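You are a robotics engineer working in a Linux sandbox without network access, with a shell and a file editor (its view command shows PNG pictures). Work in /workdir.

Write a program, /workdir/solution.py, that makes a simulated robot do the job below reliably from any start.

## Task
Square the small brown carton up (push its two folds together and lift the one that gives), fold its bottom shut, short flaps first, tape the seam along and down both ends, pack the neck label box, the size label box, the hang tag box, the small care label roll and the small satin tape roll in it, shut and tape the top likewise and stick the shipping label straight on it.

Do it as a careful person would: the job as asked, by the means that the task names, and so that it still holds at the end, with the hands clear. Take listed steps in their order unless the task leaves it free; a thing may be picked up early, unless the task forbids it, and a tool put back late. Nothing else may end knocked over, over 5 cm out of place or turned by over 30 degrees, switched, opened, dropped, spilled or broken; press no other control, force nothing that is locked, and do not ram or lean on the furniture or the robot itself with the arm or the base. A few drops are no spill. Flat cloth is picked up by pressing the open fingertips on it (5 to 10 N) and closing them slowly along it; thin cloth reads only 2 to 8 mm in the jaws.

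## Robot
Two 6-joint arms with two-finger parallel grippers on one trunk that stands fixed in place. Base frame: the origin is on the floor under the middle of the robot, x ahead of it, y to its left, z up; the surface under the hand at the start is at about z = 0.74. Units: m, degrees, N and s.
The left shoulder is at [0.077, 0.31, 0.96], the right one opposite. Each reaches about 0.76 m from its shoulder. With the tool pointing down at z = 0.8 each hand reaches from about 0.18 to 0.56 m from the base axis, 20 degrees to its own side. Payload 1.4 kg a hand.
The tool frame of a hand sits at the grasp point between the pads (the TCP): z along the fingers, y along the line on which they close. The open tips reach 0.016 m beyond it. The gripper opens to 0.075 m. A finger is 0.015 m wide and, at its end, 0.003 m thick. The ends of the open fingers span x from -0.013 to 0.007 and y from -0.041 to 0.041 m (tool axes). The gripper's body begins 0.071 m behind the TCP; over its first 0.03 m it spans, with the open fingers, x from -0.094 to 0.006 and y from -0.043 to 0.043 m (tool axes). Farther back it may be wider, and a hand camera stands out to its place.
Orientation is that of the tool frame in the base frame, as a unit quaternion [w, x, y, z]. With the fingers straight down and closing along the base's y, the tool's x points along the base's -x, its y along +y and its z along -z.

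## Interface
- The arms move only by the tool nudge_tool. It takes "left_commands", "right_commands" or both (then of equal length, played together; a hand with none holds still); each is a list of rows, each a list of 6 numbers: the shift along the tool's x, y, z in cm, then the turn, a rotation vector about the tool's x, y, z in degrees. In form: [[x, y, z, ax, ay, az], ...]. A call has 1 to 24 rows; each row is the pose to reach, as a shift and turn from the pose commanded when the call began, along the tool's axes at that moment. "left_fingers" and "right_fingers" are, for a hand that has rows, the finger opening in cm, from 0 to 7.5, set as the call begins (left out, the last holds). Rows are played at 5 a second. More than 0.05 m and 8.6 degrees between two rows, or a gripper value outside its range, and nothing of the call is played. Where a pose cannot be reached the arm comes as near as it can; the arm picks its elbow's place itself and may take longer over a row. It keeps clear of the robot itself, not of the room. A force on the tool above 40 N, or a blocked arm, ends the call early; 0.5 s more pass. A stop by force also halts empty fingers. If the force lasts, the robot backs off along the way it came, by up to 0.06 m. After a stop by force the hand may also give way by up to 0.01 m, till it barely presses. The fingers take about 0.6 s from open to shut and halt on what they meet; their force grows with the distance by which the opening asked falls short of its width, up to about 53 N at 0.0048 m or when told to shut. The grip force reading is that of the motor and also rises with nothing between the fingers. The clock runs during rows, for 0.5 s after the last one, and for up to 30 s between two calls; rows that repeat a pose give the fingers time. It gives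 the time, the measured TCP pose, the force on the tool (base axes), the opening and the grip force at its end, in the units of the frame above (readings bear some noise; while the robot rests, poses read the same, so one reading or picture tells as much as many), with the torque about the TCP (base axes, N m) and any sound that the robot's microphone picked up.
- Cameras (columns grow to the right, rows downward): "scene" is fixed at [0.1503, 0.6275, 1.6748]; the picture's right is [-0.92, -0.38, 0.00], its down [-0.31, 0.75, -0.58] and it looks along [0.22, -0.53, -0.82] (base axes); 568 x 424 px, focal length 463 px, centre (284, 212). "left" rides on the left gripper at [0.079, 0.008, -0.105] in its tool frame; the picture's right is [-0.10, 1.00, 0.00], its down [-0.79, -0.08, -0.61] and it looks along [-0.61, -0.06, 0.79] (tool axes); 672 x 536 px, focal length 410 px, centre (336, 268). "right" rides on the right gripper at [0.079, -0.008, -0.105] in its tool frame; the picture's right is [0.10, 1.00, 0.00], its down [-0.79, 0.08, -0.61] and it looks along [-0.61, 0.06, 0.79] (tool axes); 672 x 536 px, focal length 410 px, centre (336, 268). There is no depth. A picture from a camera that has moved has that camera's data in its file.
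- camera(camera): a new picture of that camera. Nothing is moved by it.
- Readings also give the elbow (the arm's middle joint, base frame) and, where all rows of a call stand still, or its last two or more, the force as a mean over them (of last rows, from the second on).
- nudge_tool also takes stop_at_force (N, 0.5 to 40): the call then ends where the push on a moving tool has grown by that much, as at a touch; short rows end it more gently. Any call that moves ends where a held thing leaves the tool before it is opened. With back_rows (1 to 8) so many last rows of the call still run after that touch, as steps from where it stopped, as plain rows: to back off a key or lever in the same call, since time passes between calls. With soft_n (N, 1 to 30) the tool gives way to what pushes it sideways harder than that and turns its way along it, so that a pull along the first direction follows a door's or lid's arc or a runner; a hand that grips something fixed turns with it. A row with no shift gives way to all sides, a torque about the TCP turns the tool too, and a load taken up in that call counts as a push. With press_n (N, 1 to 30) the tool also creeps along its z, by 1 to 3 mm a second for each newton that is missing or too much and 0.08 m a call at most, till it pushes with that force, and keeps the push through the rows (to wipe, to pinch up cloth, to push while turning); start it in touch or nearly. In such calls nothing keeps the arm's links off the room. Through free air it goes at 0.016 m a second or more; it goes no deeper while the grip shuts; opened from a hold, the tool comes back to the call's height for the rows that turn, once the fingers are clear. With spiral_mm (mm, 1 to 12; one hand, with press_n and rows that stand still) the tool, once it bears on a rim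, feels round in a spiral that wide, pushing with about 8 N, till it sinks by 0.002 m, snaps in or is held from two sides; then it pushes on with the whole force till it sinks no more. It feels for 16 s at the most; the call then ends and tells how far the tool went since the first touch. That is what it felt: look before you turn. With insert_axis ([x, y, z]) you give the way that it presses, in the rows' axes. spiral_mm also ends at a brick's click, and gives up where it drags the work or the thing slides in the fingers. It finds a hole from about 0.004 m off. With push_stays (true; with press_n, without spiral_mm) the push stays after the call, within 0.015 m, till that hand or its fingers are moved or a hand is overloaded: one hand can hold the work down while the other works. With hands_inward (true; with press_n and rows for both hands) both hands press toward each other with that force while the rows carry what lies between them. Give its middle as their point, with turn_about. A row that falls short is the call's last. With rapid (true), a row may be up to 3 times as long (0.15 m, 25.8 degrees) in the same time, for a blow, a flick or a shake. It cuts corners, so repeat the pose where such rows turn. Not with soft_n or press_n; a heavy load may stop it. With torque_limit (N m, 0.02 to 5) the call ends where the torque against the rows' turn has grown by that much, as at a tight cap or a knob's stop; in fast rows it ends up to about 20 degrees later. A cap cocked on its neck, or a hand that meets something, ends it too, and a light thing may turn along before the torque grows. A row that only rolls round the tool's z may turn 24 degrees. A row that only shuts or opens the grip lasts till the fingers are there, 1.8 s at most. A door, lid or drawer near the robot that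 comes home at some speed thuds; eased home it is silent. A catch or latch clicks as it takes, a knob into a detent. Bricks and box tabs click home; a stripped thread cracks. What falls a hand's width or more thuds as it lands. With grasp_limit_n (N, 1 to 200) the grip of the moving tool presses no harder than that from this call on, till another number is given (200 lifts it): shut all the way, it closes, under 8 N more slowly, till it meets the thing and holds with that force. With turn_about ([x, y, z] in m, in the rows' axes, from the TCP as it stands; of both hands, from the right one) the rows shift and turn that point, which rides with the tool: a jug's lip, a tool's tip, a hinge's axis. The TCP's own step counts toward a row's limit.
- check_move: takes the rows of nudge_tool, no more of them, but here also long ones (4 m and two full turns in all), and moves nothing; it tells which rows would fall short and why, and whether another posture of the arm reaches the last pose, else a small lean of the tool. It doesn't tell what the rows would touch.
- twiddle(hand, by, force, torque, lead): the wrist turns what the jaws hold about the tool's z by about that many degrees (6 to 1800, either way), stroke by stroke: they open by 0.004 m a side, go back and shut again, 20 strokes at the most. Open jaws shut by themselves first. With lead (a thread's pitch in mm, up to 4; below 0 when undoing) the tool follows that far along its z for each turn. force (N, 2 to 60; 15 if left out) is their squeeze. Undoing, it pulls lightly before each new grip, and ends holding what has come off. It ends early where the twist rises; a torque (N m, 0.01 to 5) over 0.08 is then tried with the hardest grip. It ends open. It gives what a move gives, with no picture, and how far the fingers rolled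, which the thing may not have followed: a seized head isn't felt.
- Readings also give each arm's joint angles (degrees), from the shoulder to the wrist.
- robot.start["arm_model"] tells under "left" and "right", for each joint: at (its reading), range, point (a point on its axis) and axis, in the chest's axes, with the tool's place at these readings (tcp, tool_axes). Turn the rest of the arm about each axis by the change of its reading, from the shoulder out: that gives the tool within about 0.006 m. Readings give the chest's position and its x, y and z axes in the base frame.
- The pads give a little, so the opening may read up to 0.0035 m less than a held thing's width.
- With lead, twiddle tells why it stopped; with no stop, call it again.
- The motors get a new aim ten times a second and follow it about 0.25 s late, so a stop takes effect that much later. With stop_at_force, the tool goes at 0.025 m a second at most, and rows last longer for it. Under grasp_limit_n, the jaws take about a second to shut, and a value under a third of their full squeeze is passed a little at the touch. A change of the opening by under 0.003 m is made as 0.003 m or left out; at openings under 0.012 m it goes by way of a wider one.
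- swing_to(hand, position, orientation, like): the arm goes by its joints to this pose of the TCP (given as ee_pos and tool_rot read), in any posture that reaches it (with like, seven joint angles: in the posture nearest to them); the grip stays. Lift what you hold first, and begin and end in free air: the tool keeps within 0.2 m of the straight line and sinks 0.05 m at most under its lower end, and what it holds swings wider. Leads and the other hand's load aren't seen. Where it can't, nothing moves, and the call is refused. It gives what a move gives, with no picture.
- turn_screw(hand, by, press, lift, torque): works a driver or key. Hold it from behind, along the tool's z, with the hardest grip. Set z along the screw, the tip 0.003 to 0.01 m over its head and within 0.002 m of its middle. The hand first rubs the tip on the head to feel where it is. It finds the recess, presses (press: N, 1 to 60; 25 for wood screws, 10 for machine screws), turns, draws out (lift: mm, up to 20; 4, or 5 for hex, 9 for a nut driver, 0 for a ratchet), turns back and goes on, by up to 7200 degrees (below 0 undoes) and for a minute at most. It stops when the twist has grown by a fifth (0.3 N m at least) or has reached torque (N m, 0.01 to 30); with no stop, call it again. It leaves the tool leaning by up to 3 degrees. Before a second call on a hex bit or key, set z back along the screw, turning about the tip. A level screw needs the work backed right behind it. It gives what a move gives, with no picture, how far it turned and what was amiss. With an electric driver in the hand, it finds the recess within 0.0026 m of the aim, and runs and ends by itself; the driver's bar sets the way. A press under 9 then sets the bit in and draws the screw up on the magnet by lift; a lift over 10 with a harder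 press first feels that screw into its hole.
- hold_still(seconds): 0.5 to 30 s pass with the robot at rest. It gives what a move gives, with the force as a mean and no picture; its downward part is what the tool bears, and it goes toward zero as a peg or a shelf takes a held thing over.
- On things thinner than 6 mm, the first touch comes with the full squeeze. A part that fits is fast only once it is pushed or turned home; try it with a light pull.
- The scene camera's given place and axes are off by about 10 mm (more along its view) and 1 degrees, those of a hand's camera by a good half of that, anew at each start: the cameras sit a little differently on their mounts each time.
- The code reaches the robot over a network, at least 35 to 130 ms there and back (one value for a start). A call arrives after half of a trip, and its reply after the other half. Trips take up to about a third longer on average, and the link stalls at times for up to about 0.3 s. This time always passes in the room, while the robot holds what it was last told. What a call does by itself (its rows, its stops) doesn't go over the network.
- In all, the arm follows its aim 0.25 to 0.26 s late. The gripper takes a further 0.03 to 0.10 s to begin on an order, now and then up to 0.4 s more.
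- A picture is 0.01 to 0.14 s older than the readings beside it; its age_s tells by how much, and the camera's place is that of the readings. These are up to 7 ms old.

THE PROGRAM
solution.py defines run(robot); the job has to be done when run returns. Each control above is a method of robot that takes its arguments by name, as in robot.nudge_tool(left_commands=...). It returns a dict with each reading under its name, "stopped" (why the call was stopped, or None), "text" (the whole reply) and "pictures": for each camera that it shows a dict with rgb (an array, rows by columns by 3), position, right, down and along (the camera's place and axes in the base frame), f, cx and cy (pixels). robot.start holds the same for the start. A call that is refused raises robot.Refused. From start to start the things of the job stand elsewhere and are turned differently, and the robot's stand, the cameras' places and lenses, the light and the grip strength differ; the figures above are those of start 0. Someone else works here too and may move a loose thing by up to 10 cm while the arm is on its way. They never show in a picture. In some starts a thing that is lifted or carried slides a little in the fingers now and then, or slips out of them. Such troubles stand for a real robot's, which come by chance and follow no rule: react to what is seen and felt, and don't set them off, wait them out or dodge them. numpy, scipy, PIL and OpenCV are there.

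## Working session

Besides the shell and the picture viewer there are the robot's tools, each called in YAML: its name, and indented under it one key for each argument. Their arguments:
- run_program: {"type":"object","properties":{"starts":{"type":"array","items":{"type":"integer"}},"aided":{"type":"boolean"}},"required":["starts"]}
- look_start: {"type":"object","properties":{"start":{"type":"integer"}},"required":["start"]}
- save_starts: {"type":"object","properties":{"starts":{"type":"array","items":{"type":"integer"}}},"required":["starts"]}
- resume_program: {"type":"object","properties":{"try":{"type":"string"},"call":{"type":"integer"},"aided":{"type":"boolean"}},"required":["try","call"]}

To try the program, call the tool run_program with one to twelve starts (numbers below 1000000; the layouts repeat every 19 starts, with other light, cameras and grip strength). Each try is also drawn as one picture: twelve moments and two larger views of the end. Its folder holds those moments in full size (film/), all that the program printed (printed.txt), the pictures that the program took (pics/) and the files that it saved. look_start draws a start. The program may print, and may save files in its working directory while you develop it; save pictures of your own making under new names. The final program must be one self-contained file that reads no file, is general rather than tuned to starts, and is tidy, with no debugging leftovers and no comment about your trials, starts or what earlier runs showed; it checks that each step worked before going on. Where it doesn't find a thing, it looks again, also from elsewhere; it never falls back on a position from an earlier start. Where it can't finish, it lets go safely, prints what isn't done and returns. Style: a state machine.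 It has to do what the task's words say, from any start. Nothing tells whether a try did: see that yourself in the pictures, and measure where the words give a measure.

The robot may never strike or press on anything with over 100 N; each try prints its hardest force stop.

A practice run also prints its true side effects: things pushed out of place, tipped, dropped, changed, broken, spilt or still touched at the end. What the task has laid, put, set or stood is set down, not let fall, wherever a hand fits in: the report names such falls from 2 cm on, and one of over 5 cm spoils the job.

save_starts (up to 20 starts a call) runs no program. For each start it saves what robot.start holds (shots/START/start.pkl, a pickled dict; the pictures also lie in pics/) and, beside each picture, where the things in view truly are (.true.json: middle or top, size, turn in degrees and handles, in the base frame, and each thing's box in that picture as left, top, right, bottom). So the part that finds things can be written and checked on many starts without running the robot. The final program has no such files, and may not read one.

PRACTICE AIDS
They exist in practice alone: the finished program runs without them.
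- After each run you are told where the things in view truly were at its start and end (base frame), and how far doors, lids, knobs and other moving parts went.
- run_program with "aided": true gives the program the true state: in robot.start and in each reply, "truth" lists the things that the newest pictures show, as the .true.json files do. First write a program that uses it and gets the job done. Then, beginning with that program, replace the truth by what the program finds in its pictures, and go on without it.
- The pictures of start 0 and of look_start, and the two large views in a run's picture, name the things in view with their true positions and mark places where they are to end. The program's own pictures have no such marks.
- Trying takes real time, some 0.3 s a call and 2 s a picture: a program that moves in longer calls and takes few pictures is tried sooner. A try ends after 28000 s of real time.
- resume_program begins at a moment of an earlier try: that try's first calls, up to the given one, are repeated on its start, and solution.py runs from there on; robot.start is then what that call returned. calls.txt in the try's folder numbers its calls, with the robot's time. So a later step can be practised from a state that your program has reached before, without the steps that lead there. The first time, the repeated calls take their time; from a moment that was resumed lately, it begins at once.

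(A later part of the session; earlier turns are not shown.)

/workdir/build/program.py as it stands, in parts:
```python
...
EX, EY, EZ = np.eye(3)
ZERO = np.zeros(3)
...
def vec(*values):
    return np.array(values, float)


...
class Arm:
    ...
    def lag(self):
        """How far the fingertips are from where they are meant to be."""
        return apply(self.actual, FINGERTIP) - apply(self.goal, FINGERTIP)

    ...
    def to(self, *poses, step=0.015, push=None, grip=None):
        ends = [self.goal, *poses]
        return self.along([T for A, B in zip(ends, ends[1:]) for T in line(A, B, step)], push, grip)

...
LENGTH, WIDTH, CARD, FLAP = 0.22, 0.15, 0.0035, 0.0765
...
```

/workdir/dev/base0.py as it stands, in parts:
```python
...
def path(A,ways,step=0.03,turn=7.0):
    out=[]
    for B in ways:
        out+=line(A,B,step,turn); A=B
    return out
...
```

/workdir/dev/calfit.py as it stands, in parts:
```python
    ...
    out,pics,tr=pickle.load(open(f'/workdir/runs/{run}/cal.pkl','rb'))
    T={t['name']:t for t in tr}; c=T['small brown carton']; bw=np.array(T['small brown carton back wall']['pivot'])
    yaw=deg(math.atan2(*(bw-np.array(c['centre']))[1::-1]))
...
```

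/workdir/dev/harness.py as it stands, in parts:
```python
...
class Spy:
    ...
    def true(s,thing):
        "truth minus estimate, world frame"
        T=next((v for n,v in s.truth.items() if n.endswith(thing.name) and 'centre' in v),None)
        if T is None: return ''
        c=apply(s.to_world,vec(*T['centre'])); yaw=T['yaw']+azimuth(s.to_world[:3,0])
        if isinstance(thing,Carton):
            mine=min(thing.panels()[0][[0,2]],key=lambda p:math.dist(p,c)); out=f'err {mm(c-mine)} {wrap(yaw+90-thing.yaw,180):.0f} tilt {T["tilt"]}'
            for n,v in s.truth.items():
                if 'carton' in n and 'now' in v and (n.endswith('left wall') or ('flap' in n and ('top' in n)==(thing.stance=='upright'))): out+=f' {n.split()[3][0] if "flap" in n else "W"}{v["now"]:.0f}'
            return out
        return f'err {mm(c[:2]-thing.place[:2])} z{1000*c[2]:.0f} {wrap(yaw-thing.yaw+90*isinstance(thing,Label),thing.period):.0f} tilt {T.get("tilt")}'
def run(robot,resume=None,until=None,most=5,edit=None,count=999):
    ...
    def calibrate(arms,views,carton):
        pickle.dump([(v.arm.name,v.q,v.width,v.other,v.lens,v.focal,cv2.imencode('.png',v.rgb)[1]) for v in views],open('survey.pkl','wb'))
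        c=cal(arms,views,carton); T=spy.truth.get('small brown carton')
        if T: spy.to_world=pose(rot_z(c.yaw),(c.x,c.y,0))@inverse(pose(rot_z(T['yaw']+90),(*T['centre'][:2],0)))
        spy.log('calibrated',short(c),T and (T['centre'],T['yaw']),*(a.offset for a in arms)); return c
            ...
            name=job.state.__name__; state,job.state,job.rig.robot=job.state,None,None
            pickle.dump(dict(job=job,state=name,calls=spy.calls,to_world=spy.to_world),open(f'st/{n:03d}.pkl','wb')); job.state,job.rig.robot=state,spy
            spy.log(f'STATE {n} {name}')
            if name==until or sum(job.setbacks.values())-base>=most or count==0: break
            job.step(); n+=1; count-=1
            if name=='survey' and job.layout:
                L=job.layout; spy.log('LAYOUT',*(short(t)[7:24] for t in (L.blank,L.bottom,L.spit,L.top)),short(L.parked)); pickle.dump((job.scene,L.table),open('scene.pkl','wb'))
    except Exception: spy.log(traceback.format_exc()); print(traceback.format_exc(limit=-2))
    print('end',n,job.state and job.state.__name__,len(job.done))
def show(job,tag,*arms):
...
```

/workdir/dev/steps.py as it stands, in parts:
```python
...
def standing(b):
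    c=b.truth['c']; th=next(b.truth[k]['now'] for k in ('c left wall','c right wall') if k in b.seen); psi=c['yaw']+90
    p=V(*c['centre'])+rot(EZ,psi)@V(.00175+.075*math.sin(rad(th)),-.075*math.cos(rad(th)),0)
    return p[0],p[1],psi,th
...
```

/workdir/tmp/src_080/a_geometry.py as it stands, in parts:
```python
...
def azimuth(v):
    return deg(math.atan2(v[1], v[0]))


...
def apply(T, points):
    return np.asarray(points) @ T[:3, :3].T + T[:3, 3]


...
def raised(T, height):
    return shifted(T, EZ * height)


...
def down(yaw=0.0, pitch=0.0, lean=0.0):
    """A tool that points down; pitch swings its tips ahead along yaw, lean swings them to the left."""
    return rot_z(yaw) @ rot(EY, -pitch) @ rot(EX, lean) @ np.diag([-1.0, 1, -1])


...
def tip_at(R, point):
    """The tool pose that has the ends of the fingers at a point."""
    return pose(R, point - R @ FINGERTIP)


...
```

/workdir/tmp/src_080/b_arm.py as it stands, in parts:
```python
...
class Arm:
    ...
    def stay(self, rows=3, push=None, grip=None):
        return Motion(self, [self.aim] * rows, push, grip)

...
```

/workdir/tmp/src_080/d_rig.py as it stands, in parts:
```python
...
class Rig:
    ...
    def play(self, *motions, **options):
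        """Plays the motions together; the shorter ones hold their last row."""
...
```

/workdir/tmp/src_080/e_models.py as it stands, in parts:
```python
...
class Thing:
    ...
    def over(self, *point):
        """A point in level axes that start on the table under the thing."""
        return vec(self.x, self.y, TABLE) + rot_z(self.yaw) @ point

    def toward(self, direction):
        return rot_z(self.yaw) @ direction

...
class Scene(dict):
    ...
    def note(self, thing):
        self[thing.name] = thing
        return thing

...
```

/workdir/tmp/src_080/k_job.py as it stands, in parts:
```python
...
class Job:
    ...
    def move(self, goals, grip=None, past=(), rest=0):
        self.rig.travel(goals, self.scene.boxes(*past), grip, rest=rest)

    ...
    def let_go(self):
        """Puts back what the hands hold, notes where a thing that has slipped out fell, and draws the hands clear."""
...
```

```bash
cd /workdir; for d in runs/080_start{0,3,5,7,9,10,11,14} runs/077_start{2,13,4}; do echo == $d; awk '/STATE .* square_up/{n++; p=(n==1)} /STATE .* review_tube/{p=0} p' $d/log.txt | cut -c1-170 | sed 's/square_up:\[[0-9]*\]//'; done
```

```text
== runs/080_start0
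106   189 STATE 8 square_up
107   195   square_up/travel:[2336] L lag(-2,-1,-2) R lag(-1,-3,-1) | err (2,-1,0) -0 tilt 0 W2 l0 b0 f0
108   197    L lag(-4,1,0) F[1, 1, 5] w0.0 R lag(-4,-1,1) F[2, -1, 5] w0.0 | err (2,-1,0) -0 tilt 0 W2 l0 b0 f0
109   198    L lag(-4,1,-1) F[5, 1, 9] w0.0 R lag(-5,-1,-0) F[3, 0, 9] w0.0 | err (2,-1,0) -0 tilt 0 W2 l0 b0 f0
110   199    L lag(-4,-3,1) F[-11, 4, 2] w0.0 R lag(-4,5,-0) F[-9, -5, 3] w0.0 | err (2,3,0) -0 tilt 0 W2 l0 b0 f0
111   201    L lag(-5,-9,2) F[-4, 21, 4] w0.0 R lag(-2,12,1) F[-8, -22, 3] w0.0 | err (3,3,0) -0 tilt 0 W2 l0 b0 f0
112   202    L lag(-5,-9,2) F[-5, 21, 4] w0.0 R lag(0,11,-2) F[-1, -18, -4] w0.0 | err (3,3,4) 1 tilt 2 W2 l0 b0 f0
113   204    L lag(-5,-8,1) F[-3, 19, 4] w0.0 R lag(0,8,-1) F[-1, -15, -3] w0.0 | err (3,3,9) 1 tilt 5 W2 l0 b0 f0
114   205    L lag(-4,-4,2) F[12, 3, -1] w0.0 R lag(1,-1,-0) F[-2, -6, -3] w0.0 | err (4,4,17) 1 tilt 9 W2 l0 b0 f0
115   208    L lag(-3,0,1) F[1, 2, 6] w0.0 R lag(-1,-24,-1) F[0, -9, -3] w0.0 | err (4,11,31) 1 tilt 16 W2 l0 f0 b0
115   208 PRINT square_up: the fold did not give
116   209   let_go:[] L lag(-3,-0,4) F[3, 0, 6] w13.3 R lag(-4,-42,5) F[1, -9, -1] w14.3 | err (4,2,38) -0 tilt 16 W2 l0 f0 b0
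117   210   let_go/lift:[] L lag(-2,22,-13) F[-1, 4, -6] w14.3 | err (4,24,52) -0 tilt 13 W2 l0 f0 b0
118   211   let_go/lift:[] R lag(1,-17,-2) F[-1, -4, -4] w14.7 | err (5,26,62) 1 tilt 18 W2 l0 f0 b0
== runs/080_start3
107   166 STATE 7 square_up
108   171   square_up/travel:[2336] L lag(-0,0,-2) R lag(1,4,-1) | err (2,-1,0) 0 tilt 0 W2 r0 l0
109   172    L lag(-3,2,-1) F[1, 0, 2] w0.0 R lag(-5,1,-2) F[0, -1, 3] w0.0 | err (2,-1,0) 0 tilt 0 W2 r0 l0 b0
110   173    L lag(-3,2,-2) F[4, 0, 8] w0.0 R lag(-5,1,-3) F[1, 0, 7] w0.0 | err (2,-1,0) 0 tilt 0 W2 r0 l0 b0
111   174    L lag(0,-4,0) F[-10, 5, 2] w0.0 R lag(-2,4,-0) F[-10, -5, 2] w0.0 | err (2,1,0) 0 tilt 0 W2 r0 l0 b0
112   177    L lag(1,-11,1) F[-12, 21, 5] w0.0 R lag(-1,10,-0) F[-4, -20, 2] w0.0 | err (2,1,0) 0 tilt 0 W2 r0 l0 b0
113   178    L lag(1,-11,1) F[-10, 22, 5] w0.0 R lag(2,9,1) F[1, -18, -4] w0.0 | err (3,1,5) 0 tilt 3 W2 r0 l0 b0
114   180    L lag(2,-11,1) F[-5, 19, 4] w0.0 R lag(1,6,1) F[1, -15, -2] w0.0 | err (3,1,9) 0 tilt 5 W2 r0 l0 b0
115   181    L lag(1,-6,2) F[9, 4, 0] w0.0 R lag(1,-2,-0) F[0, -6, -3] w0.0 | err (3,2,17) 0 tilt 9 W2 r0 l0 b0
116   184    L lag(1,1,0) F[0, 3, 4] w0.0 R lag(-0,-24,0) F[2, -8, -2] w0.0 | err (4,11,31) 0 tilt 16 W2 r0 l0 b0
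116   184 PRINT square_up: the fold did not give
117   185   let_go:[] L lag(1,-1,4) F[-1, 1, 6] w13.4 R lag(-5,-43,5) F[-1, -9, -1] w14.3 | err (2,1,38) -1 tilt 16 W2 r0 l0 b0
118   186   let_go/lift:[] L lag(2,21,-12) F[0, 3, -4] w14.5 | err (2,22,52) -1 tilt 13 W2 r0 l0 b0
119   188   let_go/lift:[] R lag(2,-19,-1) F[1, -4, -2] w14.7 | err (4,24,63) 1 tilt 18 W2 r0 l0
== runs/080_start5
138   208 STATE 9 square_up
139   212   square_up/travel:[2336] L lag(-3,-0,-2) R lag(-1,2,-1) | err (4,-3,0) -1 tilt 0 W2 r0 l0 b0
140   213    L lag(-4,1,-0) F[1, 1, 4] w0.0 R lag(-6,-1,-3) F[0, -1, 3] w0.0 | err (4,-3,0) -1 tilt 0 W2 r0 l0 b0
141   214    L lag(-4,2,-1) F[2, 1, 8] w0.0 R lag(-5,-1,-3) F[-2, -1, 7] w0.0 | err (4,-3,0) -1 tilt 0 W2 r0 l0 b0
142   215    L lag(-5,-3,-0) F[-12, 6, 3] w0.0 R lag(-0,3,0) F[-8, -4, 2] w0.0 | err (4,1,0) 0 tilt 0 W2 l0 r0 b0
143   217    L lag(-8,-8,1) F[-6, 22, 4] w0.0 R lag(1,10,0) F[-7, -21, 3] w0.0 | err (4,1,0) 0 tilt 0 W2 l0 r0 b0
144   219    L lag(-7,-8,1) F[-5, 21, 3] w0.0 R lag(4,9,-0) F[-1, -18, -3] w0.0 | err (5,1,4) 0 tilt 2 W2 l0 r0 b0
145   220    L lag(-7,-8,0) F[-7, 20, 4] w0.0 R lag(3,6,-0) F[0, -14, -4] w0.0 | err (4,1,9) 0 tilt 5 W2 l0 r0 f0
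146   222    L lag(-6,-4,-0) F[10, 3, -1] w0.0 R lag(2,-3,0) F[0, -7, -3] w0.0 | err (4,2,16) 0 tilt 9 W2 l0 r0 f0
147   224    L lag(-5,-0,-0) F[3, 3, 3] w0.0 R lag(-0,-27,-0) F[0, -9, -2] w0.0 | err (5,9,31) 0 tilt 16 W2 l0 r0 f0
147   224 PRINT square_up: the fold did not give
148   225   let_go:[] L lag(-4,-0,3) F[1, 1, 3] w13.2 R lag(-3,-44,5) F[0, -10, -1] w14.3 | err (5,0,37) 0 tilt 16 W2 l0 r0 f0
149   227   let_go/lift:[] L lag(-2,22,-14) F[-2, 4, -6] w14.6 | err (5,22,53) -1 tilt 13 W2 l0 r0 f0
150   228   let_go/lift:[] R lag(1,-20,-2) F[-1, -4, -3] w14.6 | err (7,25,63) 0 tilt 18 W2 l0 r0 f0
== runs/080_start7
 96   161 STATE 7 square_up
 97   164   square_up/travel:[2336] L lag(-3,2,-3) R lag(-6,4,-3) | err (0,-1,0) -0 tilt 0 W2 l0 b0 f0
 98   166    L lag(-5,1,-2) F[1, 0, 3] w0.0 R lag(-5,2,2) F[0, 0, 6] w0.0 | err (0,-1,0) -0 tilt 0 W2 l0 b0 f0
 99   166    L lag(-3,2,-3) F[-3, 1, 7] w0.0 R lag(-6,2,1) F[2, 1, 8] w0.0 | err (0,-1,0) -0 tilt 0 W2 l0 b0 f0
100   168    L lag(1,-2,1) F[-11, 5, 4] w0.0 R lag(-1,2,0) F[-10, -4, 2] w0.0 | err (0,3,0) 1 tilt 0 W2 l0 b0 f0
101   170    L lag(1,-10,1) F[-7, 22, 4] w0.0 R lag(-0,9,1) F[-4, -20, 2] w0.0 | err (0,3,0) 1 tilt 0 W2 l0 b0 f0
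102   171    L lag(1,-10,2) F[-5, 20, 4] w0.0 R lag(-0,9,-4) F[-1, -18, -4] w0.0 | err (0,3,3) 1 tilt 2 W2 l0 b0 f0
103   173    L lag(1,-9,2) F[-7, 19, 4] w0.0 R lag(-1,6,-2) F[-3, -15, -3] w0.0 | err (-1,4,8) -0 tilt 4 W2 l0 b0 f0
104   174    L lag(2,-4,2) F[10, 3, 0] w0.0 R lag(-1,-3,-1) F[-1, -6, -4] w0.0 | err (0,4,16) 1 tilt 8 W2 l0 b0 f0
105   176    L lag(1,1,1) F[3, 1, 5] w0.0 R lag(-1,-28,-2) F[-1, -8, -3] w0.0 | err (1,11,30) 1 tilt 16 W2 l0 b0 f0
105   176 PRINT square_up: the fold did not give
106   178   let_go:[] L lag(1,0,4) F[2, 0, 6] w13.2 R lag(-4,-45,3) F[-2, -9, -2] w14.1 | err (0,2,37) 1 tilt 16 W2 l0 b0 f0
107   179   let_go/lift:[] L lag(-4,21,-14) F[-2, 4, -6] w14.4 | err (-5,22,49) 1 tilt 13 W2 l0 b0 f0
108   180   let_go/lift:[] R lag(1,-21,-3) F[0, -5, -4] w14.7 | err (-3,25,60) 3 tilt 18 W2 l0 b0 f0
== runs/080_start9
100   143 STATE 6 square_up
101   147   square_up/travel:[2336] L lag(-3,-2,-0) R lag(1,-1,-2) | err (2,-3,0) -1 tilt 0 W2 l0 b0 f0
102   149    L lag(-5,2,3) F[0, 2, 7] w0.0 R lag(-4,-3,-0) F[1, 0, 5] w0.0 | err (2,-3,0) -1 tilt 0 W2 l0 b0 f0
103   150    L lag(-5,2,2) F[3, 1, 10] w0.0 R lag(-3,-3,-1) F[3, 0, 8] w0.0 | err (2,-3,0) -1 tilt 0 W2 l0 b0 f0
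104   151    L lag(-4,-3,4) F[-2, 2, -3] w0.0 R lag(-1,5,0) F[-10, -6, 2] w0.0 | err (2,2,0) -1 tilt 0 W2 l0 b0 f0
105   153    L lag(-4,-10,5) F[4, 19, -2] w0.0 R lag(0,12,0) F[-8, -20, 2] w0.0 | err (3,2,1) -1 tilt 0 W2 l0 b0 f0
106   155    L lag(-4,-11,5) F[4, 18, -3] w0.0 R lag(3,11,-4) F[-1, -17, -4] w0.0 | err (3,1,1) 0 tilt 0 W6 l0 b0 f0
107   156    L lag(-4,-10,4) F[-5, 18, -2] w0.0 R lag(5,10,0) F[-1, -13, -2] w0.0 | err (4,1,1) 0 tilt 1 W13 l0 b0 f0
108   157    L lag(0,-2,2) F[2, 6, 1] w0.0 R lag(4,6,-1) F[1, -4, -3] w0.0 | err (7,4,2) -1 tilt 1 W20 l0 b0 f0
109   160    L lag(-0,1,1) F[-8, 3, 5] w0.0 R lag(-2,-19,-2) F[0, -7, -3] w0.0 | err (6,8,16) -1 tilt 9 W20 l0 f0 b0
110   164    L lag(-0,2,4) F[-11, -1, 6] w0.0 R lag(-1,1,1) F[-11, -8, 0] w0.0 | err (7,9,10) -1 tilt 4 W106 l0 f0 b0
112   170    R lag(-4,-1,-3) F[0, 1, 4] w0.0 | err (6,7,0) -1 tilt 0 W49 l0 f0 b0
113   172    L lag(4,0,0) F[-11, -5, 4] w0.0 R lag(-0,-1,-2) F[1, 0, -4] w0.0 | err (6,7,0) -1 tilt 0 W49 l0 f0 b0
== runs/080_start10
 97   164 STATE 7 square_up
 98   168   square_up/travel:[2336] L lag(0,2,-5) R lag(-2,3,-1) | err (-2,-1,0) 1 tilt 0 W2 r0 l0 b0 f0
 99   170    L lag(-3,2,0) F[2, 0, 5] w0.0 R lag(-4,-0,-0) F[1, 0, 6] w0.0 | err (-2,-1,0) 1 tilt 0 W2 r0 l0 b0 f0
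100   170    L lag(-3,3,0) F[3, -1, 8] w0.0 R lag(-4,-0,-1) F[5, 1, 7] w0.0 | err (-2,-1,0) 1 tilt 0 W2 r0 l0 b0 f0
101   172    L lag(-5,-1,-1) F[-12, 6, 3] w0.0 R lag(-1,3,1) F[-9, -4, 2] w0.0 | err (-2,3,0) 1 tilt 0 W2 l0 r0 b0 f0
102   174    L lag(-6,-7,-0) F[-7, 24, 4] w0.0 R lag(0,10,1) F[-8, -21, 2] w0.0 | err (-2,3,0) 1 tilt 0 W2 l0 r0 b0 f0
103   175    L lag(-6,-7,-0) F[-5, 23, 4] w0.0 R lag(3,8,-2) F[0, -17, -3] w0.0 | err (-1,3,4) 1 tilt 2 W2 l0 r0 b0 f0
104   177    L lag(-6,-7,0) F[-6, 20, 3] w0.0 R lag(4,6,-1) F[-1, -15, -4] w0.0 | err (-1,3,8) 1 tilt 4 W2 l0 r0 b0 f0
105   178    L lag(-5,-3,0) F[10, 2, 0] w0.0 R lag(1,-3,-0) F[0, -6, -3] w0.0 | err (-1,4,16) 1 tilt 9 W2 l0 r0 f0 b0
106   181    L lag(-3,4,0) F[6, 3, 2] w0.0 R lag(-1,-24,-0) F[-1, -9, -3] w0.0 | err (-0,13,31) 1 tilt 16 W2 l0 r0 f0 b0
106   181 PRINT square_up: the fold did not give
107   182   let_go:[] L lag(-3,3,4) F[4, 1, 4] w13.3 R lag(-4,-41,4) F[-2, -9, 0] w14.0 | err (-1,4,37) -0 tilt 16 W2 l0 r0 f0 b0
108   183   let_go/lift:[] L lag(-2,23,-14) F[-2, 5, -6] w14.4 | err (-1,23,52) -0 tilt 12 W2 l0 r0 f0 b0
109   184   let_go/lift:[] R lag(1,-19,-2) F[0, -5, -3] w14.8 | err (1,25,63) 1 tilt 18 W2 l0 r0 f0 b0
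== runs/080_start11
112   179 STATE 8 square_up
113   183   square_up/travel:[2336] L lag(-2,0,-3) R lag(-2,2,-2) | err (2,-0,0) 1 tilt 0 W2 r0 l0 b0
114   184    L lag(-4,1,-1) F[0, 1, 3] w0.0 R lag(-5,-0,-2) F[1, 0, 3] w0.0 | err (2,-0,0) 1 tilt 0 W2 r0 l0 b0
115   186    L lag(-4,1,-2) F[1, 2, 8] w0.0 R lag(-4,-0,-2) F[3, 0, 7] w0.0 | err (2,-0,0) 1 tilt 0 W2 r0 l0 b0
116   187    L lag(-0,-3,1) F[-6, 4, 2] w0.0 R lag(-2,2,-0) F[-9, -5, 2] w0.0 | err (2,2,0) 1 tilt 0 W2 r0 l0 b0
117   189    L lag(-2,-10,2) F[-4, 22, 4] w0.0 R lag(0,9,-0) F[-9, -21, 3] w0.0 | err (2,2,0) 1 tilt 0 W2 r0 l0 b0
118   190    L lag(-2,-10,2) F[-4, 21, 4] w0.0 R lag(1,8,-1) F[-1, -18, -3] w0.0 | err (2,2,0) 1 tilt 0 W8 r0 l0 b0
119   192    L lag(-1,-10,2) F[-8, 20, 4] w0.0 R lag(0,8,1) F[-2, -14, -2] w0.0 | err (2,2,0) 1 tilt 0 W15 r0 l0 b0
120   193    L lag(-0,-6,2) F[10, 3, -1] w0.0 R lag(0,2,-1) F[-1, -6, -4] w0.0 | err (2,2,1) 1 tilt 0 W23 l0 r0 b0
121   195    L lag(0,-0,1) F[3, 2, 2] w0.0 R lag(-1,-20,-0) F[-2, -7, -2] w0.0 | err (3,7,15) 1 tilt 8 W25 l0 r0 b0
122   200    L lag(-0,1,2) F[-6, 1, 6] w0.0 R lag(-3,3,1) F[1, -2, 4] w0.0 | err (4,7,1) 2 tilt 1 W111 r0 l0 f0
124   206    R lag(-2,-1,-0) F[1, 2, 4] w0.0 | err (3,7,0) 1 tilt 0 W53 l0 r0 f0
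125   207    L lag(1,0,-1) F[0, -1, -4] w0.0 R lag(0,-4,-3) F[0, 1, -4] w0.0 | err (3,7,0) 1 tilt 0 W53 l0 r0 f0
== runs/080_start14
112   175 STATE 6 square_up
113   181   square_up/travel:[2336] L lag(-1,-1,-3) R lag(-1,-1,-1) | err (2,-3,0) -1 tilt 0 W2 l0 b0 f0
114   182    L lag(-5,1,-1) F[2, 1, 6] w0.0 R lag(-3,0,0) F[1, 0, 5] w0.0 | err (2,-3,0) -1 tilt 0 W2 l0 b0 f0
115   183    L lag(-5,1,-2) F[6, 0, 8] w0.0 R lag(-4,2,0) F[2, -1, 9] w0.0 | err (2,-3,0) -1 tilt 0 W2 l0 b0 f0
116   185    L lag(-2,-2,-0) F[-12, 5, 3] w0.0 R lag(-4,4,-1) F[-8, -4, 4] w0.0 | err (2,3,0) -1 tilt 0 W2 l0 b0 f0
117   187    L lag(-3,-8,1) F[-4, 21, 5] w0.0 R lag(-2,11,-1) F[-9, -22, 3] w0.0 | err (2,3,0) 0 tilt 0 W2 l0 b0 f0
118   188    L lag(-3,-8,1) F[-3, 21, 5] w0.0 R lag(0,9,-3) F[-2, -19, -3] w0.0 | err (3,3,4) 0 tilt 2 W2 l0 b0 f0
119   190    L lag(-3,-8,1) F[-4, 20, 4] w0.0 R lag(0,7,0) F[0, -14, -2] w0.0 | err (3,3,9) 0 tilt 5 W2 l0 b0 f0
120   191    L lag(-2,-4,1) F[11, 3, 0] w0.0 R lag(2,-2,-1) F[-1, -6, -2] w0.0 | err (4,4,17) 0 tilt 9 W2 l0 b0 f0
121   194    L lag(-1,2,1) F[1, 2, 6] w0.0 R lag(-3,-24,-2) F[0, -8, -2] w0.0 | err (4,13,31) 0 tilt 16 W2 l0 b0 f0
121   194 PRINT square_up: the fold did not give
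122   195   let_go:[] L lag(-1,1,4) F[-1, 2, 6] w13.3 R lag(-7,-43,2) F[-3, -10, -1] w14.1 | err (2,2,37) -1 tilt 16 W2 l0 b0 f0
123   196   let_go/lift:[] L lag(0,22,-12) F[-1, 4, -6] w14.4 | err (3,23,52) -1 tilt 12 W2 l0 b0 f0
124   197   let_go/lift:[] R lag(1,-20,-2) F[0, -5, -3] w14.8 | err (5,25,63) 1 tilt 18 W2 l0 f0 b0
== runs/077_start2
119   165 STATE 6 square_up
120   169   square_up/travel:[2300] L lag(-2,-1,-0) R lag(-3,2,-3) | err (1,1,0) -0 tilt 0 W2 r0 l0 b0 f0
121   171    L lag(-5,0,-1) F[0, 0, 4] w0.0 R lag(-5,-1,-1) F[0, -1, 4] w0.0 | err (1,1,0) -0 tilt 0 W2 r0 l0 b0 f0
122   172    L lag(-6,1,-2) F[1, 1, 8] w0.0 R lag(-4,-1,-2) F[0, 0, 7] w0.0 | err (1,1,0) -0 tilt 0 W2 r0 l0 b0 f0
123   173    L lag(1,-4,1) F[-9, 5, 2] w0.0 R lag(-1,2,-0) F[-8, -5, 2] w0.0 | err (1,2,0) -0 tilt 0 W2 r0 l0 b0 f0
124   175    L lag(1,-11,2) F[-8, 26, 4] w0.0 R lag(1,9,-1) F[-7, -25, 3] w0.0 | err (1,2,0) -0 tilt 0 W2 r0 l0 b0 f0
125   177    L lag(0,-12,2) F[-7, 24, 3] w0.0 R lag(1,9,-1) F[-1, -22, -3] w0.0 | err (1,2,0) -0 tilt 0 W8 r0 l0 b0 f0
126   178    L lag(1,-10,1) F[-6, 20, 3] w0.0 R lag(1,7,1) F[-2, -15, -3] w0.0 | err (1,2,0) -0 tilt 0 W15 r0 l0 b0 f0
127   180    L lag(1,-6,1) F[11, 3, -2] w0.0 R lag(-0,2,-1) F[-1, -6, -4] w0.0 | err (1,1,0) -0 tilt 0 W23 l0 r0 b0 f0
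128   182    L lag(1,1,0) F[0, 3, 6] w0.0 R lag(-1,-20,-2) F[0, -8, -4] w0.0 | err (1,8,15) -0 tilt 8 W24 l0 r0 b0 f0
129   187    L lag(1,2,2) F[-9, 2, 7] w0.0 R lag(-2,1,0) F[1, -2, 4] w0.0 | err (1,10,14) -0 tilt 6 W107 r0 l0 f0 b0
131   193    R lag(-3,-1,-2) F[0, 0, 3] w0.0 | err (2,9,0) -0 tilt 0 W50 l0 r0 f0 b0
132   194    L lag(2,1,-2) F[-1, 0, -4] w0.0 R lag(-1,-3,-2) F[-1, 0, -4] w0.0 | err (2,9,0) -0 tilt 0 W50 l0 r0 f0 b0
== runs/077_start13
 90   151 STATE 6 square_up
 91   155   square_up/travel:[2300] L lag(-2,-1,-1) R lag(-4,2,-3) | err (-9,-2,0) 0 tilt 0 W2 r0 l0 b0
 92   156    L lag(-8,1,-0) F[1, 1, 6] w0.0 R lag(-4,0,-0) F[2, 0, 4] w0.0 | err (-9,-2,0) 0 tilt 0 W2 r0 l0 b0
 93   157    L lag(-7,2,-1) F[-3, 2, 10] w0.0 R lag(-4,0,-0) F[-1, 0, 9] w0.0 | err (-9,-2,0) 0 tilt 0 W2 r0 l0 b0
 94   158    L lag(-4,-1,0) F[-7, 4, 3] w0.0 R lag(-2,3,1) F[-10, -5, 2] w0.0 | err (-9,3,0) 0 tilt 0 W2 r0 l0 b0
 95   161    L lag(-5,-8,2) F[-10, 27, 3] w0.0 R lag(-2,10,0) F[-7, -26, 3] w0.0 | err (-9,3,0) 0 tilt 0 W2 r0 l0 b0
 96   162    L lag(-5,-8,1) F[-10, 26, 3] w0.0 R lag(0,10,-1) F[-1, -23, -3] w0.0 | err (-9,2,0) 1 tilt 0 W8 r0 l0 b0
 97   164    L lag(-5,-8,1) F[-6, 20, 4] w0.0 R lag(1,9,2) F[0, -14, -2] w0.0 | err (-9,2,0) 1 tilt 0 W15 l0 r0 b0
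 98   165    L lag(-4,-4,1) F[9, 3, 0] w0.0 R lag(-0,4,-1) F[-2, -6, -4] w0.0 | err (-9,2,0) 0 tilt 0 W23 l0 r0 b0
 99   168    L lag(-4,-1,0) F[0, 0, 5] w0.0 R lag(1,-21,-1) F[-1, -7, -3] w0.0 | err (-8,3,13) 1 tilt 7 W26 l0 r0 b0
100   172    L lag(-3,-1,2) F[-10, 1, 6] w0.0 R lag(-3,5,1) F[1, -3, 4] w0.0 | err (-8,4,2) 1 tilt 1 W112 r0 l0 f0
102   178    R lag(-2,-1,-1) F[0, 1, 3] w0.0 | err (-8,3,0) 1 tilt 0 W55 l0 r0 f0
103   180    L lag(1,-1,-2) F[0, -1, -4] w0.0 R lag(-1,-1,-4) F[-1, 0, -5] w0.0 | err (-8,3,0) 1 tilt 0 W55 l0 r0
== runs/077_start4
129   180 STATE 7 square_up
130   185   square_up/travel:[2300] L lag(0,-1,-1) R lag(0,-1,-1) | err (-6,-3,0) -1 tilt 0 W2 r0 l0 b0 f0
131   186    L lag(-4,-1,-0) F[0, 1, 5] w0.0 R lag(-4,-0,0) F[1, 0, 6] w0.0 | err (-6,-3,0) -1 tilt 0 W2 r0 l0 b0 f0
132   188    L lag(-4,-0,-1) F[1, 1, 8] w0.0 R lag(-4,-0,-0) F[3, 1, 8] w0.0 | err (-6,-3,0) -1 tilt 0 W2 r0 l0 b0 f0
133   189    L lag(-4,2,0) F[3, 3, 0] w0.0 R lag(-3,8,-1) F[-7, -5, 2] w0.0 | err (-5,5,0) -1 tilt 0 W2 l0 r0 f0 b0
134   191    L lag(-6,-5,1) F[8, 24, -1] w0.0 R lag(-3,16,-0) F[-6, -27, 2] w0.0 | err (-5,5,0) -1 tilt 0 W2 l0 r0 f0 b0
135   192    L lag(-6,-6,1) F[8, 24, 0] w0.0 R lag(-1,15,-3) F[-3, -24, -3] w0.0 | err (-5,4,0) 0 tilt 0 W7 l0 r0 f0 b0
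136   194    L lag(-5,-4,1) F[9, 20, 0] w0.0 R lag(-1,13,1) F[8, -12, 0] w0.0 | err (-5,4,0) 0 tilt 0 W14 l0 r0 b0 f0
137   195    L lag(-5,-0,-0) F[-5, 7, 5] w0.0 R lag(2,7,-2) F[-2, -5, -4] w0.0 | err (-4,3,1) 0 tilt 1 W22 l0 r0 b0 f0
138   198    L lag(-5,1,-0) F[-10, 2, 4] w0.0 R lag(-2,-21,-4) F[-1, -8, -3] w0.0 | err (-5,5,16) 0 tilt 8 W22 l0 r0 f0 b0
139   202    L lag(-5,1,2) F[-12, -1, 7] w0.0 R lag(-1,3,2) F[-11, -9, 0] w0.0 | err (-3,5,2) 0 tilt 1 W111 l0 r0 f0 b0
141   208    R lag(-3,-0,-2) F[1, 1, 2] w0.0 | err (-4,5,0) 0 tilt 0 W53 l0 r0 f0 b0
142   210    L lag(4,1,-0) F[-11, -6, 3] w0.0 R lag(-0,-1,-2) F[10, 2, -1] w0.0 | err (-4,5,0) 0 tilt 0 W53 l0 r0 f0
```

View /workdir/runs/080_start10/film.png

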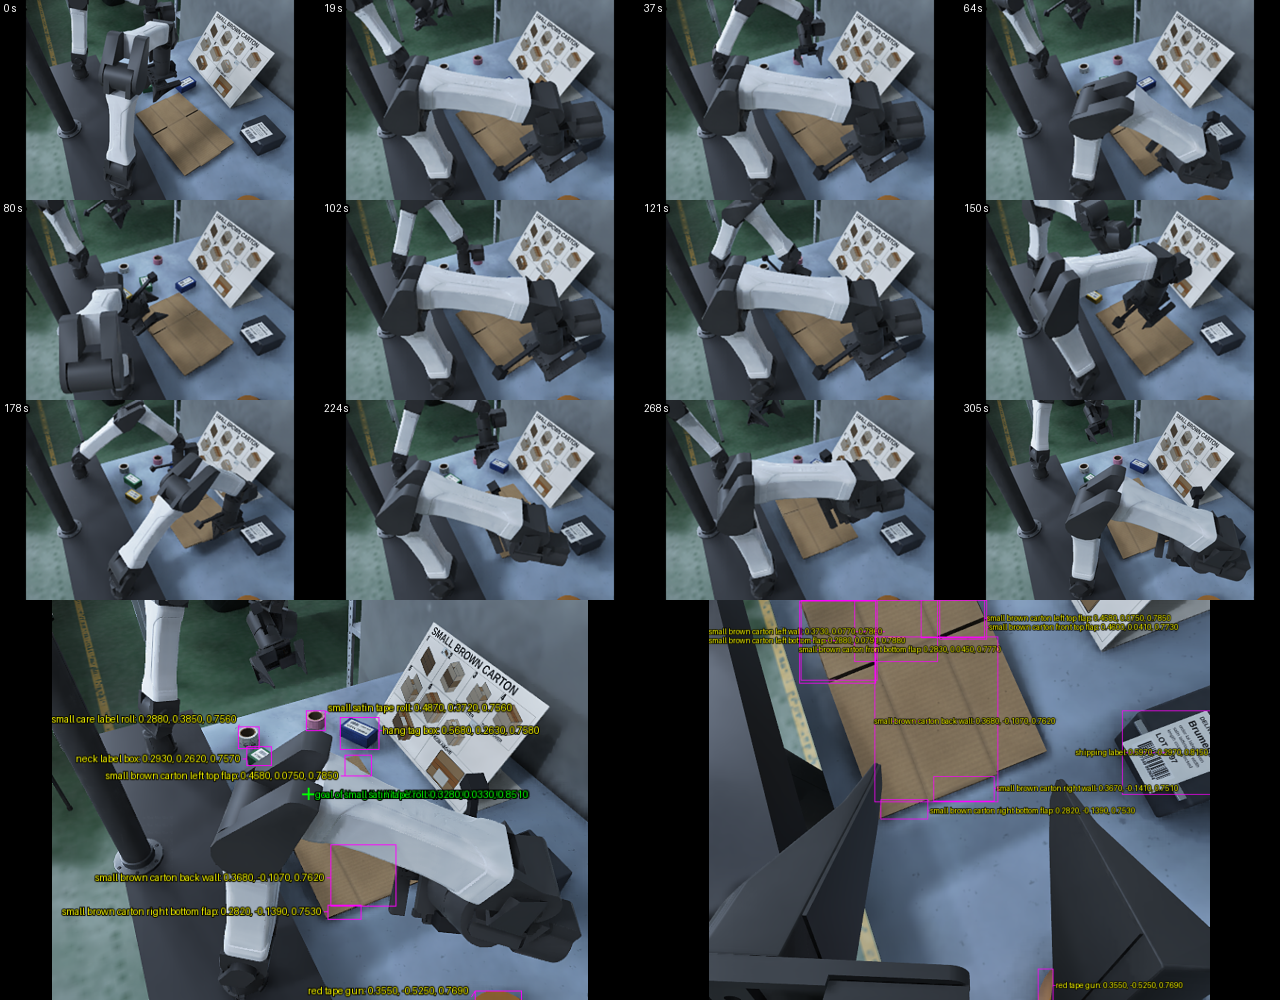

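```bash
cd /workdir && sed -n 32,54p src/a_geometry.py; sed -n 126,145p src/a_geometry.py; for d in runs/077_start{6,1,8,12,17}; do echo == $d; awk '/STATE .* square_up/{n++; p=(n==1)} /STATE .* review_tube/{p=0} p' $d/log.txt | cut -c1-190 | sed 's/square_up:\[[0-9]*\]//' | sed -n '6,9p'; done
```

```text
# ---------------------------------------------------------------------------------------------- geometry

def vec(*values):
    return np.array(values, float)


def unit(v):
    return np.asarray(v, float) / np.linalg.norm(v, axis=-1, keepdims=True)


def sin(angle):
    return np.sin(rad(angle))


def cos(angle):
    return np.cos(rad(angle))


def azimuth(v):
    return deg(math.atan2(v[1], v[0]))


def down(yaw=0.0, pitch=0.0, lean=0.0):
    """A tool that points down; pitch swings its tips ahead along yaw, lean swings them to the left."""
    return rot_z(yaw) @ rot(EY, -pitch) @ rot(EX, lean) @ np.diag([-1.0, 1, -1])


FINGERTIP = vec(0.001, 0, 0.017)


def tip_at(R, point):
    """The tool pose that has the ends of the fingers at a point."""
    return pose(R, point - R @ FINGERTIP)


SIGNS = np.array(list(itertools.product((-1, 1), repeat=3)))
SPHERE = unit([way for way in itertools.product((-1, 0, 1), repeat=3) if any(way)])


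def corners(box):
    """A box is a pose and three half sizes."""
    return apply(box[0], SIGNS * box[1])
== runs/077_start6
 91   166    L lag(-6,-10,0) F[10, 27, -2] w0.0 R lag(-4,8,1) F[-10, -31, 2] w0.0 | err (2,2,0) 1 tilt 0 W2 l0 r0 b0
 92   168   TEXT stopped in row 4 (right hand): the arm was blocked (hand on something outside); the commanded pose is now the measured one
 94   169    L lag(0,0,-0) F[0, 0, 0] w0.0 R lag(0,0,0) F[0, 0, 1] w0.0 | err (2,2,0) 1 tilt 0 W2 l0 r0 f0
 94   169 PRINT square_up: a move was stopped (stopped in row 4 (right hand): the arm was blocked (hand on something outside); the commanded pose is now the measured one)
== runs/077_start1
122   196    L lag(-6,-12,3) F[-6, 25, 4] w0.0 R lag(-2,7,-1) F[-10, -26, 2] w0.0 | err (-1,1,0) 1 tilt 0 W2 r-0 l0 b0
123   198    L lag(-6,-12,2) F[-6, 26, 4] w0.0 R lag(-1,6,-0) F[-1, -23, -4] w0.0 | err (-1,1,0) 1 tilt 0 W9 r-0 l0 b0
124   200    L lag(-6,-11,2) F[-10, 21, 4] w0.0 R lag(-1,5,2) F[0, -17, -2] w0.0 | err (-1,-0,0) 1 tilt 0 W15 l0 r-0 b0
125   201    L lag(-5,-6,2) F[9, 2, -1] w0.0 R lag(-0,1,0) F[-1, -5, -2] w0.0 | err (-0,-0,0) 1 tilt 0 W25 l0 r-0 b0
== runs/077_start8
151   256    L lag(-6,-7,1) F[-8, 26, 3] w0.0 R lag(-3,14,0) F[-9, -26, 2] w0.0 | err (6,5,0) -0 tilt 0 W2 l0 b0 f0
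152   258    L lag(-6,-7,2) F[-7, 26, 4] w0.0 R lag(-2,13,-1) F[-2, -21, -4] w0.0 | err (6,5,0) -0 tilt 0 W8 l0 b0 f0
153   259    L lag(-6,-5,1) F[-12, 21, 5] w0.0 R lag(-1,12,2) F[-1, -15, -3] w0.0 | err (6,5,0) -0 tilt 0 W15 l0 b0 f0
154   260    L lag(-3,-2,2) F[9, 5, 0] w0.0 R lag(-0,6,-0) F[0, -6, -4] w0.0 | err (6,4,1) -0 tilt 1 W22 l0 b0 f0
== runs/077_start12
108   163    L lag(-4,-9,1) F[-7, 24, 4] w0.0 R lag(-2,15,0) F[-6, -24, 2] w0.0 | err (-1,6,0) 1 tilt 0 W2 l0 b0 f0
109   164   TEXT stopped in row 4 (right hand): the arm was blocked (hand on something outside); the commanded pose is now the measured one
111   166    L lag(0,0,0) F[-2, 0, 0] w0.0 R lag(0,0,0) F[0, 0, 0] w0.0 | err (-1,6,0) 1 tilt 0 W2 l0 b0 f0
111   166 PRINT square_up: a move was stopped (stopped in row 4 (right hand): the arm was blocked (hand on something outside); the commanded pose is now the measured one)
== runs/077_start17
308   390    L lag(-5,-10,1) F[-6, 26, 3] w0.0 R lag(1,9,-0) F[-8, -25, 2] w0.0 | err (0,1,0) 0 tilt 0 W2 l0 r0
309   391    L lag(-5,-10,1) F[-4, 26, 3] w0.0 R lag(3,9,-1) F[-2, -21, -3] w0.0 | err (1,1,0) 0 tilt 0 W8 l0 r0
310   392    L lag(-4,-9,1) F[-9, 21, 4] w0.0 R lag(4,8,2) F[-2, -14, -2] w0.0 | err (1,1,0) 0 tilt 0 W15 l0 r0
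311   394    L lag(-3,-5,0) F[10, 2, 1] w0.0 R lag(4,2,-1) F[-1, -6, -3] w0.0 | err (1,-0,1) 0 tilt 0 W23 l0 r0
```

```bash
cd /workdir && cat > dev/sq.py <<'EOF'
from harness import *
import harness
def wall(spy):
    for n,v in spy.truth.items():
        if n.endswith('left wall'): return v['now']
        if n.endswith('right wall'): return v['now']
        if n.endswith('back wall'): return 180-v['now']
def trial(job,ll,lz,rl,rz,forces=(7,10,13,16,19,22),lift=.008):
    spy=job.rig.robot; left,right=job.arms; tube=job.carton
    T=spy.truth['small brown carton']; c=apply(spy.to_world,vec(*T['centre'])); tube=replace(tube,x=c[0],y=c[1],yaw=T['yaw']+90+azimuth(spy.to_world[:3,0])); job.scene.note(tube)
    inward={arm:tube.toward(-EY*arm.side) for arm in job.arms}
    def P_(arm,z,out=0):
        lean=ll if arm is left else rl; y=LENGTH/2+.003+out if arm is left else -LENGTH/2-WIDTH-.003-out
        return tip_at(down(tube.yaw,0,lean),tube.over(0,y,z/1000))
    job.move({arm:P_(arm,30,.013) for arm in job.arms},0.0)
    job.play(*(arm.to(P_(arm,0,.013),step=.012) for arm in job.arms))
    job.play(*(arm.stay(2,-3.5*EZ) for arm in job.arms))
    floor={arm:1000*np.clip(arm.lag[2],-.004,.004) for arm in job.arms}; Z={left:lz+floor[left],right:rz+floor[right]}
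    job.play(*(arm.to(P_(arm,Z[arm],.012),P_(arm,Z[arm]),step=.004,push=[ZERO]) for arm in job.arms))
    job.play(*(arm.stay(2,2*inward[arm]) for arm in job.arms))
    out=[f'z{1000*left.lag[2]:.1f},{1000*right.lag[2]:.1f}']
    for F in forces:
        job.play(*(arm.stay(3,F*inward[arm]) for arm in job.arms))
        job.play(left.stay(1),right.to(P_(right,Z[right]+1000*lift),step=.003))
        w=wall(spy); out.append(f'{F}:{w:.1f}/{spy.truth["small brown carton"]["tilt"]}')
        if w>3.5: break
        job.play(left.stay(1),right.to(P_(right,Z[right]),step=.004))
    out.append(f'z{1000*left.lag[2]:.1f},{1000*right.lag[2]:.1f}')
    job.play(*(arm.stay(4,ZERO) for arm in job.arms))
    job.play(*(arm.to(P_(arm,Z[arm]+3,.02),P_(arm,50,.02)) for arm in job.arms))
    w=wall(spy)
    if w>2.15:
        T=tip_at(down(tube.yaw,0,0),tube.over(0,-.1,.03)); job.play(right.to(raised(T,.03),T,raised(T,-.019))); job.play(right.stay(6,-6*EZ)); job.play(right.to(raised(T,.02),push=[ZERO]))
    print(ll,lz,rl,rz,*out,'rest',w,wall(spy))
def go(robot,variants,**k):
    job=harness.run(robot,until='square_up',**k)
    for v in variants:
        try: trial(job,*v)
        except Setback as e: print(v,e); job.let_go()
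EOF
sed -i "s/    print('end',n,job.state and job.state.__name__,len(job.done))/    print('end',n,job.state and job.state.__name__,len(job.done)); return job/" dev/harness.py
cat > solution.py <<'EOF'
import sys; sys.path.insert(0,'/workdir/dev')
import sq
def run(robot): sq.go(robot,[(-13,1,-8,1),(-26,3.5,-8,1),(-26,3.5,26,9),(-26,1.5,-8,1),(-13,1,26,9),(-26,3.5,26,11),(-26,3.5,26,7),(-26,5,-8,1),(-26,3.5,5,9),(-13,1,-8,1)],resume=('080_start0',8))
EOF
```

```text
(no output)
```

resume_program:
  try: "080_start0"
  call: 106
  aided: true

```text
start 0: the program crashed; ended at 190 s after 0 calls; force stops 0; side effects: none; picture: runs/081_start0/film.png
truly, at the start (base frame, m): small brown carton middle [0.391, -0.098, 0.742], turned -87.0 degrees; neck label box middle [0.6, -0.098, 0.757], turned 15.0 degrees; small brown carton inside top [0.347, -0.1, 0.818], turned -87.0 degrees; size label box middle [0.469, 0.23, 0.755], turned -1.0 degrees; hang tag box middle [0.553, 0.065, 0.758], turned -7.0 degrees; small care label roll middle [0.398, 0.107, 0.756], turned 32.0 degrees; small satin tape roll middle [0.622, 0.155, 0.756], turned -75.0 degrees; shipping label middle [0.736, -0.398, 0.815], turned -77.0 degrees; small brown carton back bottom flap middle [0.31, -0.252, 0.751], turned to 0.0 degrees (shut 90.0, open 0.0); small brown carton back wall middle [0.399, -0.248, 0.751], turned to 178.0 degrees (shut 90.0, open 0.0); small brown carton front bottom flap middle [0.303, -0.103, 0.742], turned to 0.0 degrees (shut 90.0, open 0.0); small brown carton left bottom flap middle [0.305, -0.067, 0.748], turned to 0.0 degrees (shut 90.0, open 0.0); small brown carton left wall middle [0.39, -0.063, 0.748], turned to 2.0 degrees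 (shut 90.0, open 0.0); small brown carton back top flap middle [0.488, -0.243, 0.751], turned to 0.0 degrees (shut 90.0, open 0.0); small brown carton front top flap middle [0.48, -0.094, 0.742], turned to 0.0 degrees (shut 90.0, open 0.0); small brown carton left top flap middle [0.475, -0.059, 0.748], turned to 0.0 degrees (shut 90.0, open 0.0)
truly, at the end (base frame, m): small brown carton middle [0.451, 0.008, 0.742], turned -92.0 degrees; neck label box middle [0.67, 0.236, 0.757], turned -36.0 degrees; small brown carton inside top [0.407, 0.01, 0.818], turned -92.0 degrees; size label box middle [0.502, 0.296, 0.755], turned -60.0 degrees; hang tag box middle [0.382, 0.321, 0.758], turned 34.0 degrees; small care label roll middle [0.646, 0.06, 0.756], turned 39.0 degrees; small satin tape roll middle [0.622, 0.155, 0.756], turned -75.0 degrees; shipping label middle [0.736, -0.398, 0.815], turned -77.0 degrees; small brown carton front bottom flap middle [0.363, 0.011, 0.742], turned to 0.1 degrees (shut 90.0, open 0.0); small brown carton back bottom flap middle [0.358, -0.138, 0.751], turned to 0.0 degrees (shut 90.0, open 0.0); small brown carton left bottom flap middle [0.368, 0.046, 0.748], turned to 0.0 degrees (shut 90.0, open 0.0); small brown carton back wall middle [0.446, -0.141, 0.751], turned to 178.0 degrees (shut 90.0, open 0.0); small brown carton left wall middle [0.453, 0.044, 0.748], turned to 2.0 degrees (shut 90.0, open 0.0); small brown carton front top flap middle [0.54, 0.005, 0.742], turned to 0.0 degrees (shut 90.0, open 0.0); small brown carton left top flap middle [0.537, 0.041, 0.748], turned to 0.0 degrees (shut 90.0, open 0.0); small brown carton back top flap middle [0.535, -0.144, 0.751], turned to 0.0 degrees (shut 90.0,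 open 0.0)
truly, parts that move: small brown carton back bottom flap turns from 90 (shut) to 0 (open) degrees: 0 at the start, 0 to 0 on the way, 0 at the end; small brown carton back wall turns from 90 (shut) to 0 (open) degrees: 178 at the start, 178 to 178 on the way, 178 at the end; small brown carton front bottom flap turns from 90 (shut) to 0 (open) degrees: 0 at the start, 0 to 0.1 on the way, 0.1 at the end; small brown carton left bottom flap turns from 90 (shut) to 0 (open) degrees: 0 at the start, 0 to 0 on the way, 0 at the end; small brown carton left wall turns from 90 (shut) to 0 (open) degrees: 2 at the start, 2 to 2 on the way, 2 at the end; small brown carton back top flap turns from 90 (shut) to 0 (open) degrees: 0 at the start, 0 to 0 on the way, 0 at the end; small brown carton front top flap turns from 90 (shut) to 0 (open) degrees: 0 at the start, 0 to 0 on the way, 0 at the end; small brown carton left top flap turns from 90 (shut) to 0 (open) degrees: 0 at the start, 0 to 0 on the way, 0 at the end
end 8 square_up 0
Traceback (most recent call last):
  File "solution.py", line 3, in run
    def run(robot): sq.go(robot,[(-13,1,-8,1),(-26,3.5,-8,1),(-26,3.5,26,9),(-26,1.5,-8,1),(-13,1,26,9),(-26,3.5,26,11),(-26,3.5,26,7),(-26,5,-8,1),(-26,3.5,5,9),(-13,1,-8,1)],resume=('080_start0',8))
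                    ~~~~~^^^^^^^^^^^^^^^^^^^^^^^^^^^^^^^^^^^^^^^^^^^^^^^^^^^^^^^^^^^^^^^^^^^^^^^^^^^^^^^^^^^^^^^^^^^^^^^^^^^^^^^^^^^^^^^^^^^^^^^^^^^^^^^^^^^^^^^^^^^^^^^^^^^^^^^^^^^^^^^^^^^^^^^^^^^^^^^
  File "/workdir/dev/sq.py", line 38, in go
    try: trial(job,*v)
         ~~~~~^^^^^^^^
  File "/workdir/dev/sq.py", line 10, in trial
    T=spy.truth['small brown carton']; c=apply(spy.to_world,vec(*T['centre'])); tube=replace(tube,x=c[0],y=c[1],yaw=T['yaw']+90+azimuth(spy.to_world[:3,0])); job.scene.note(tube)
      ~~~~~~~~~^^^^^^^^^^^^^^^^^^^^^^
KeyError: 'small brown carton'
```

```bash
cd /workdir && sed -i "s/    job=harness.run(robot,until='square_up',\*\*k)/    job=harness.run(robot,until='square_up',**k); scene_pic(job)/" dev/sq.py
```

```text
(no output)
```

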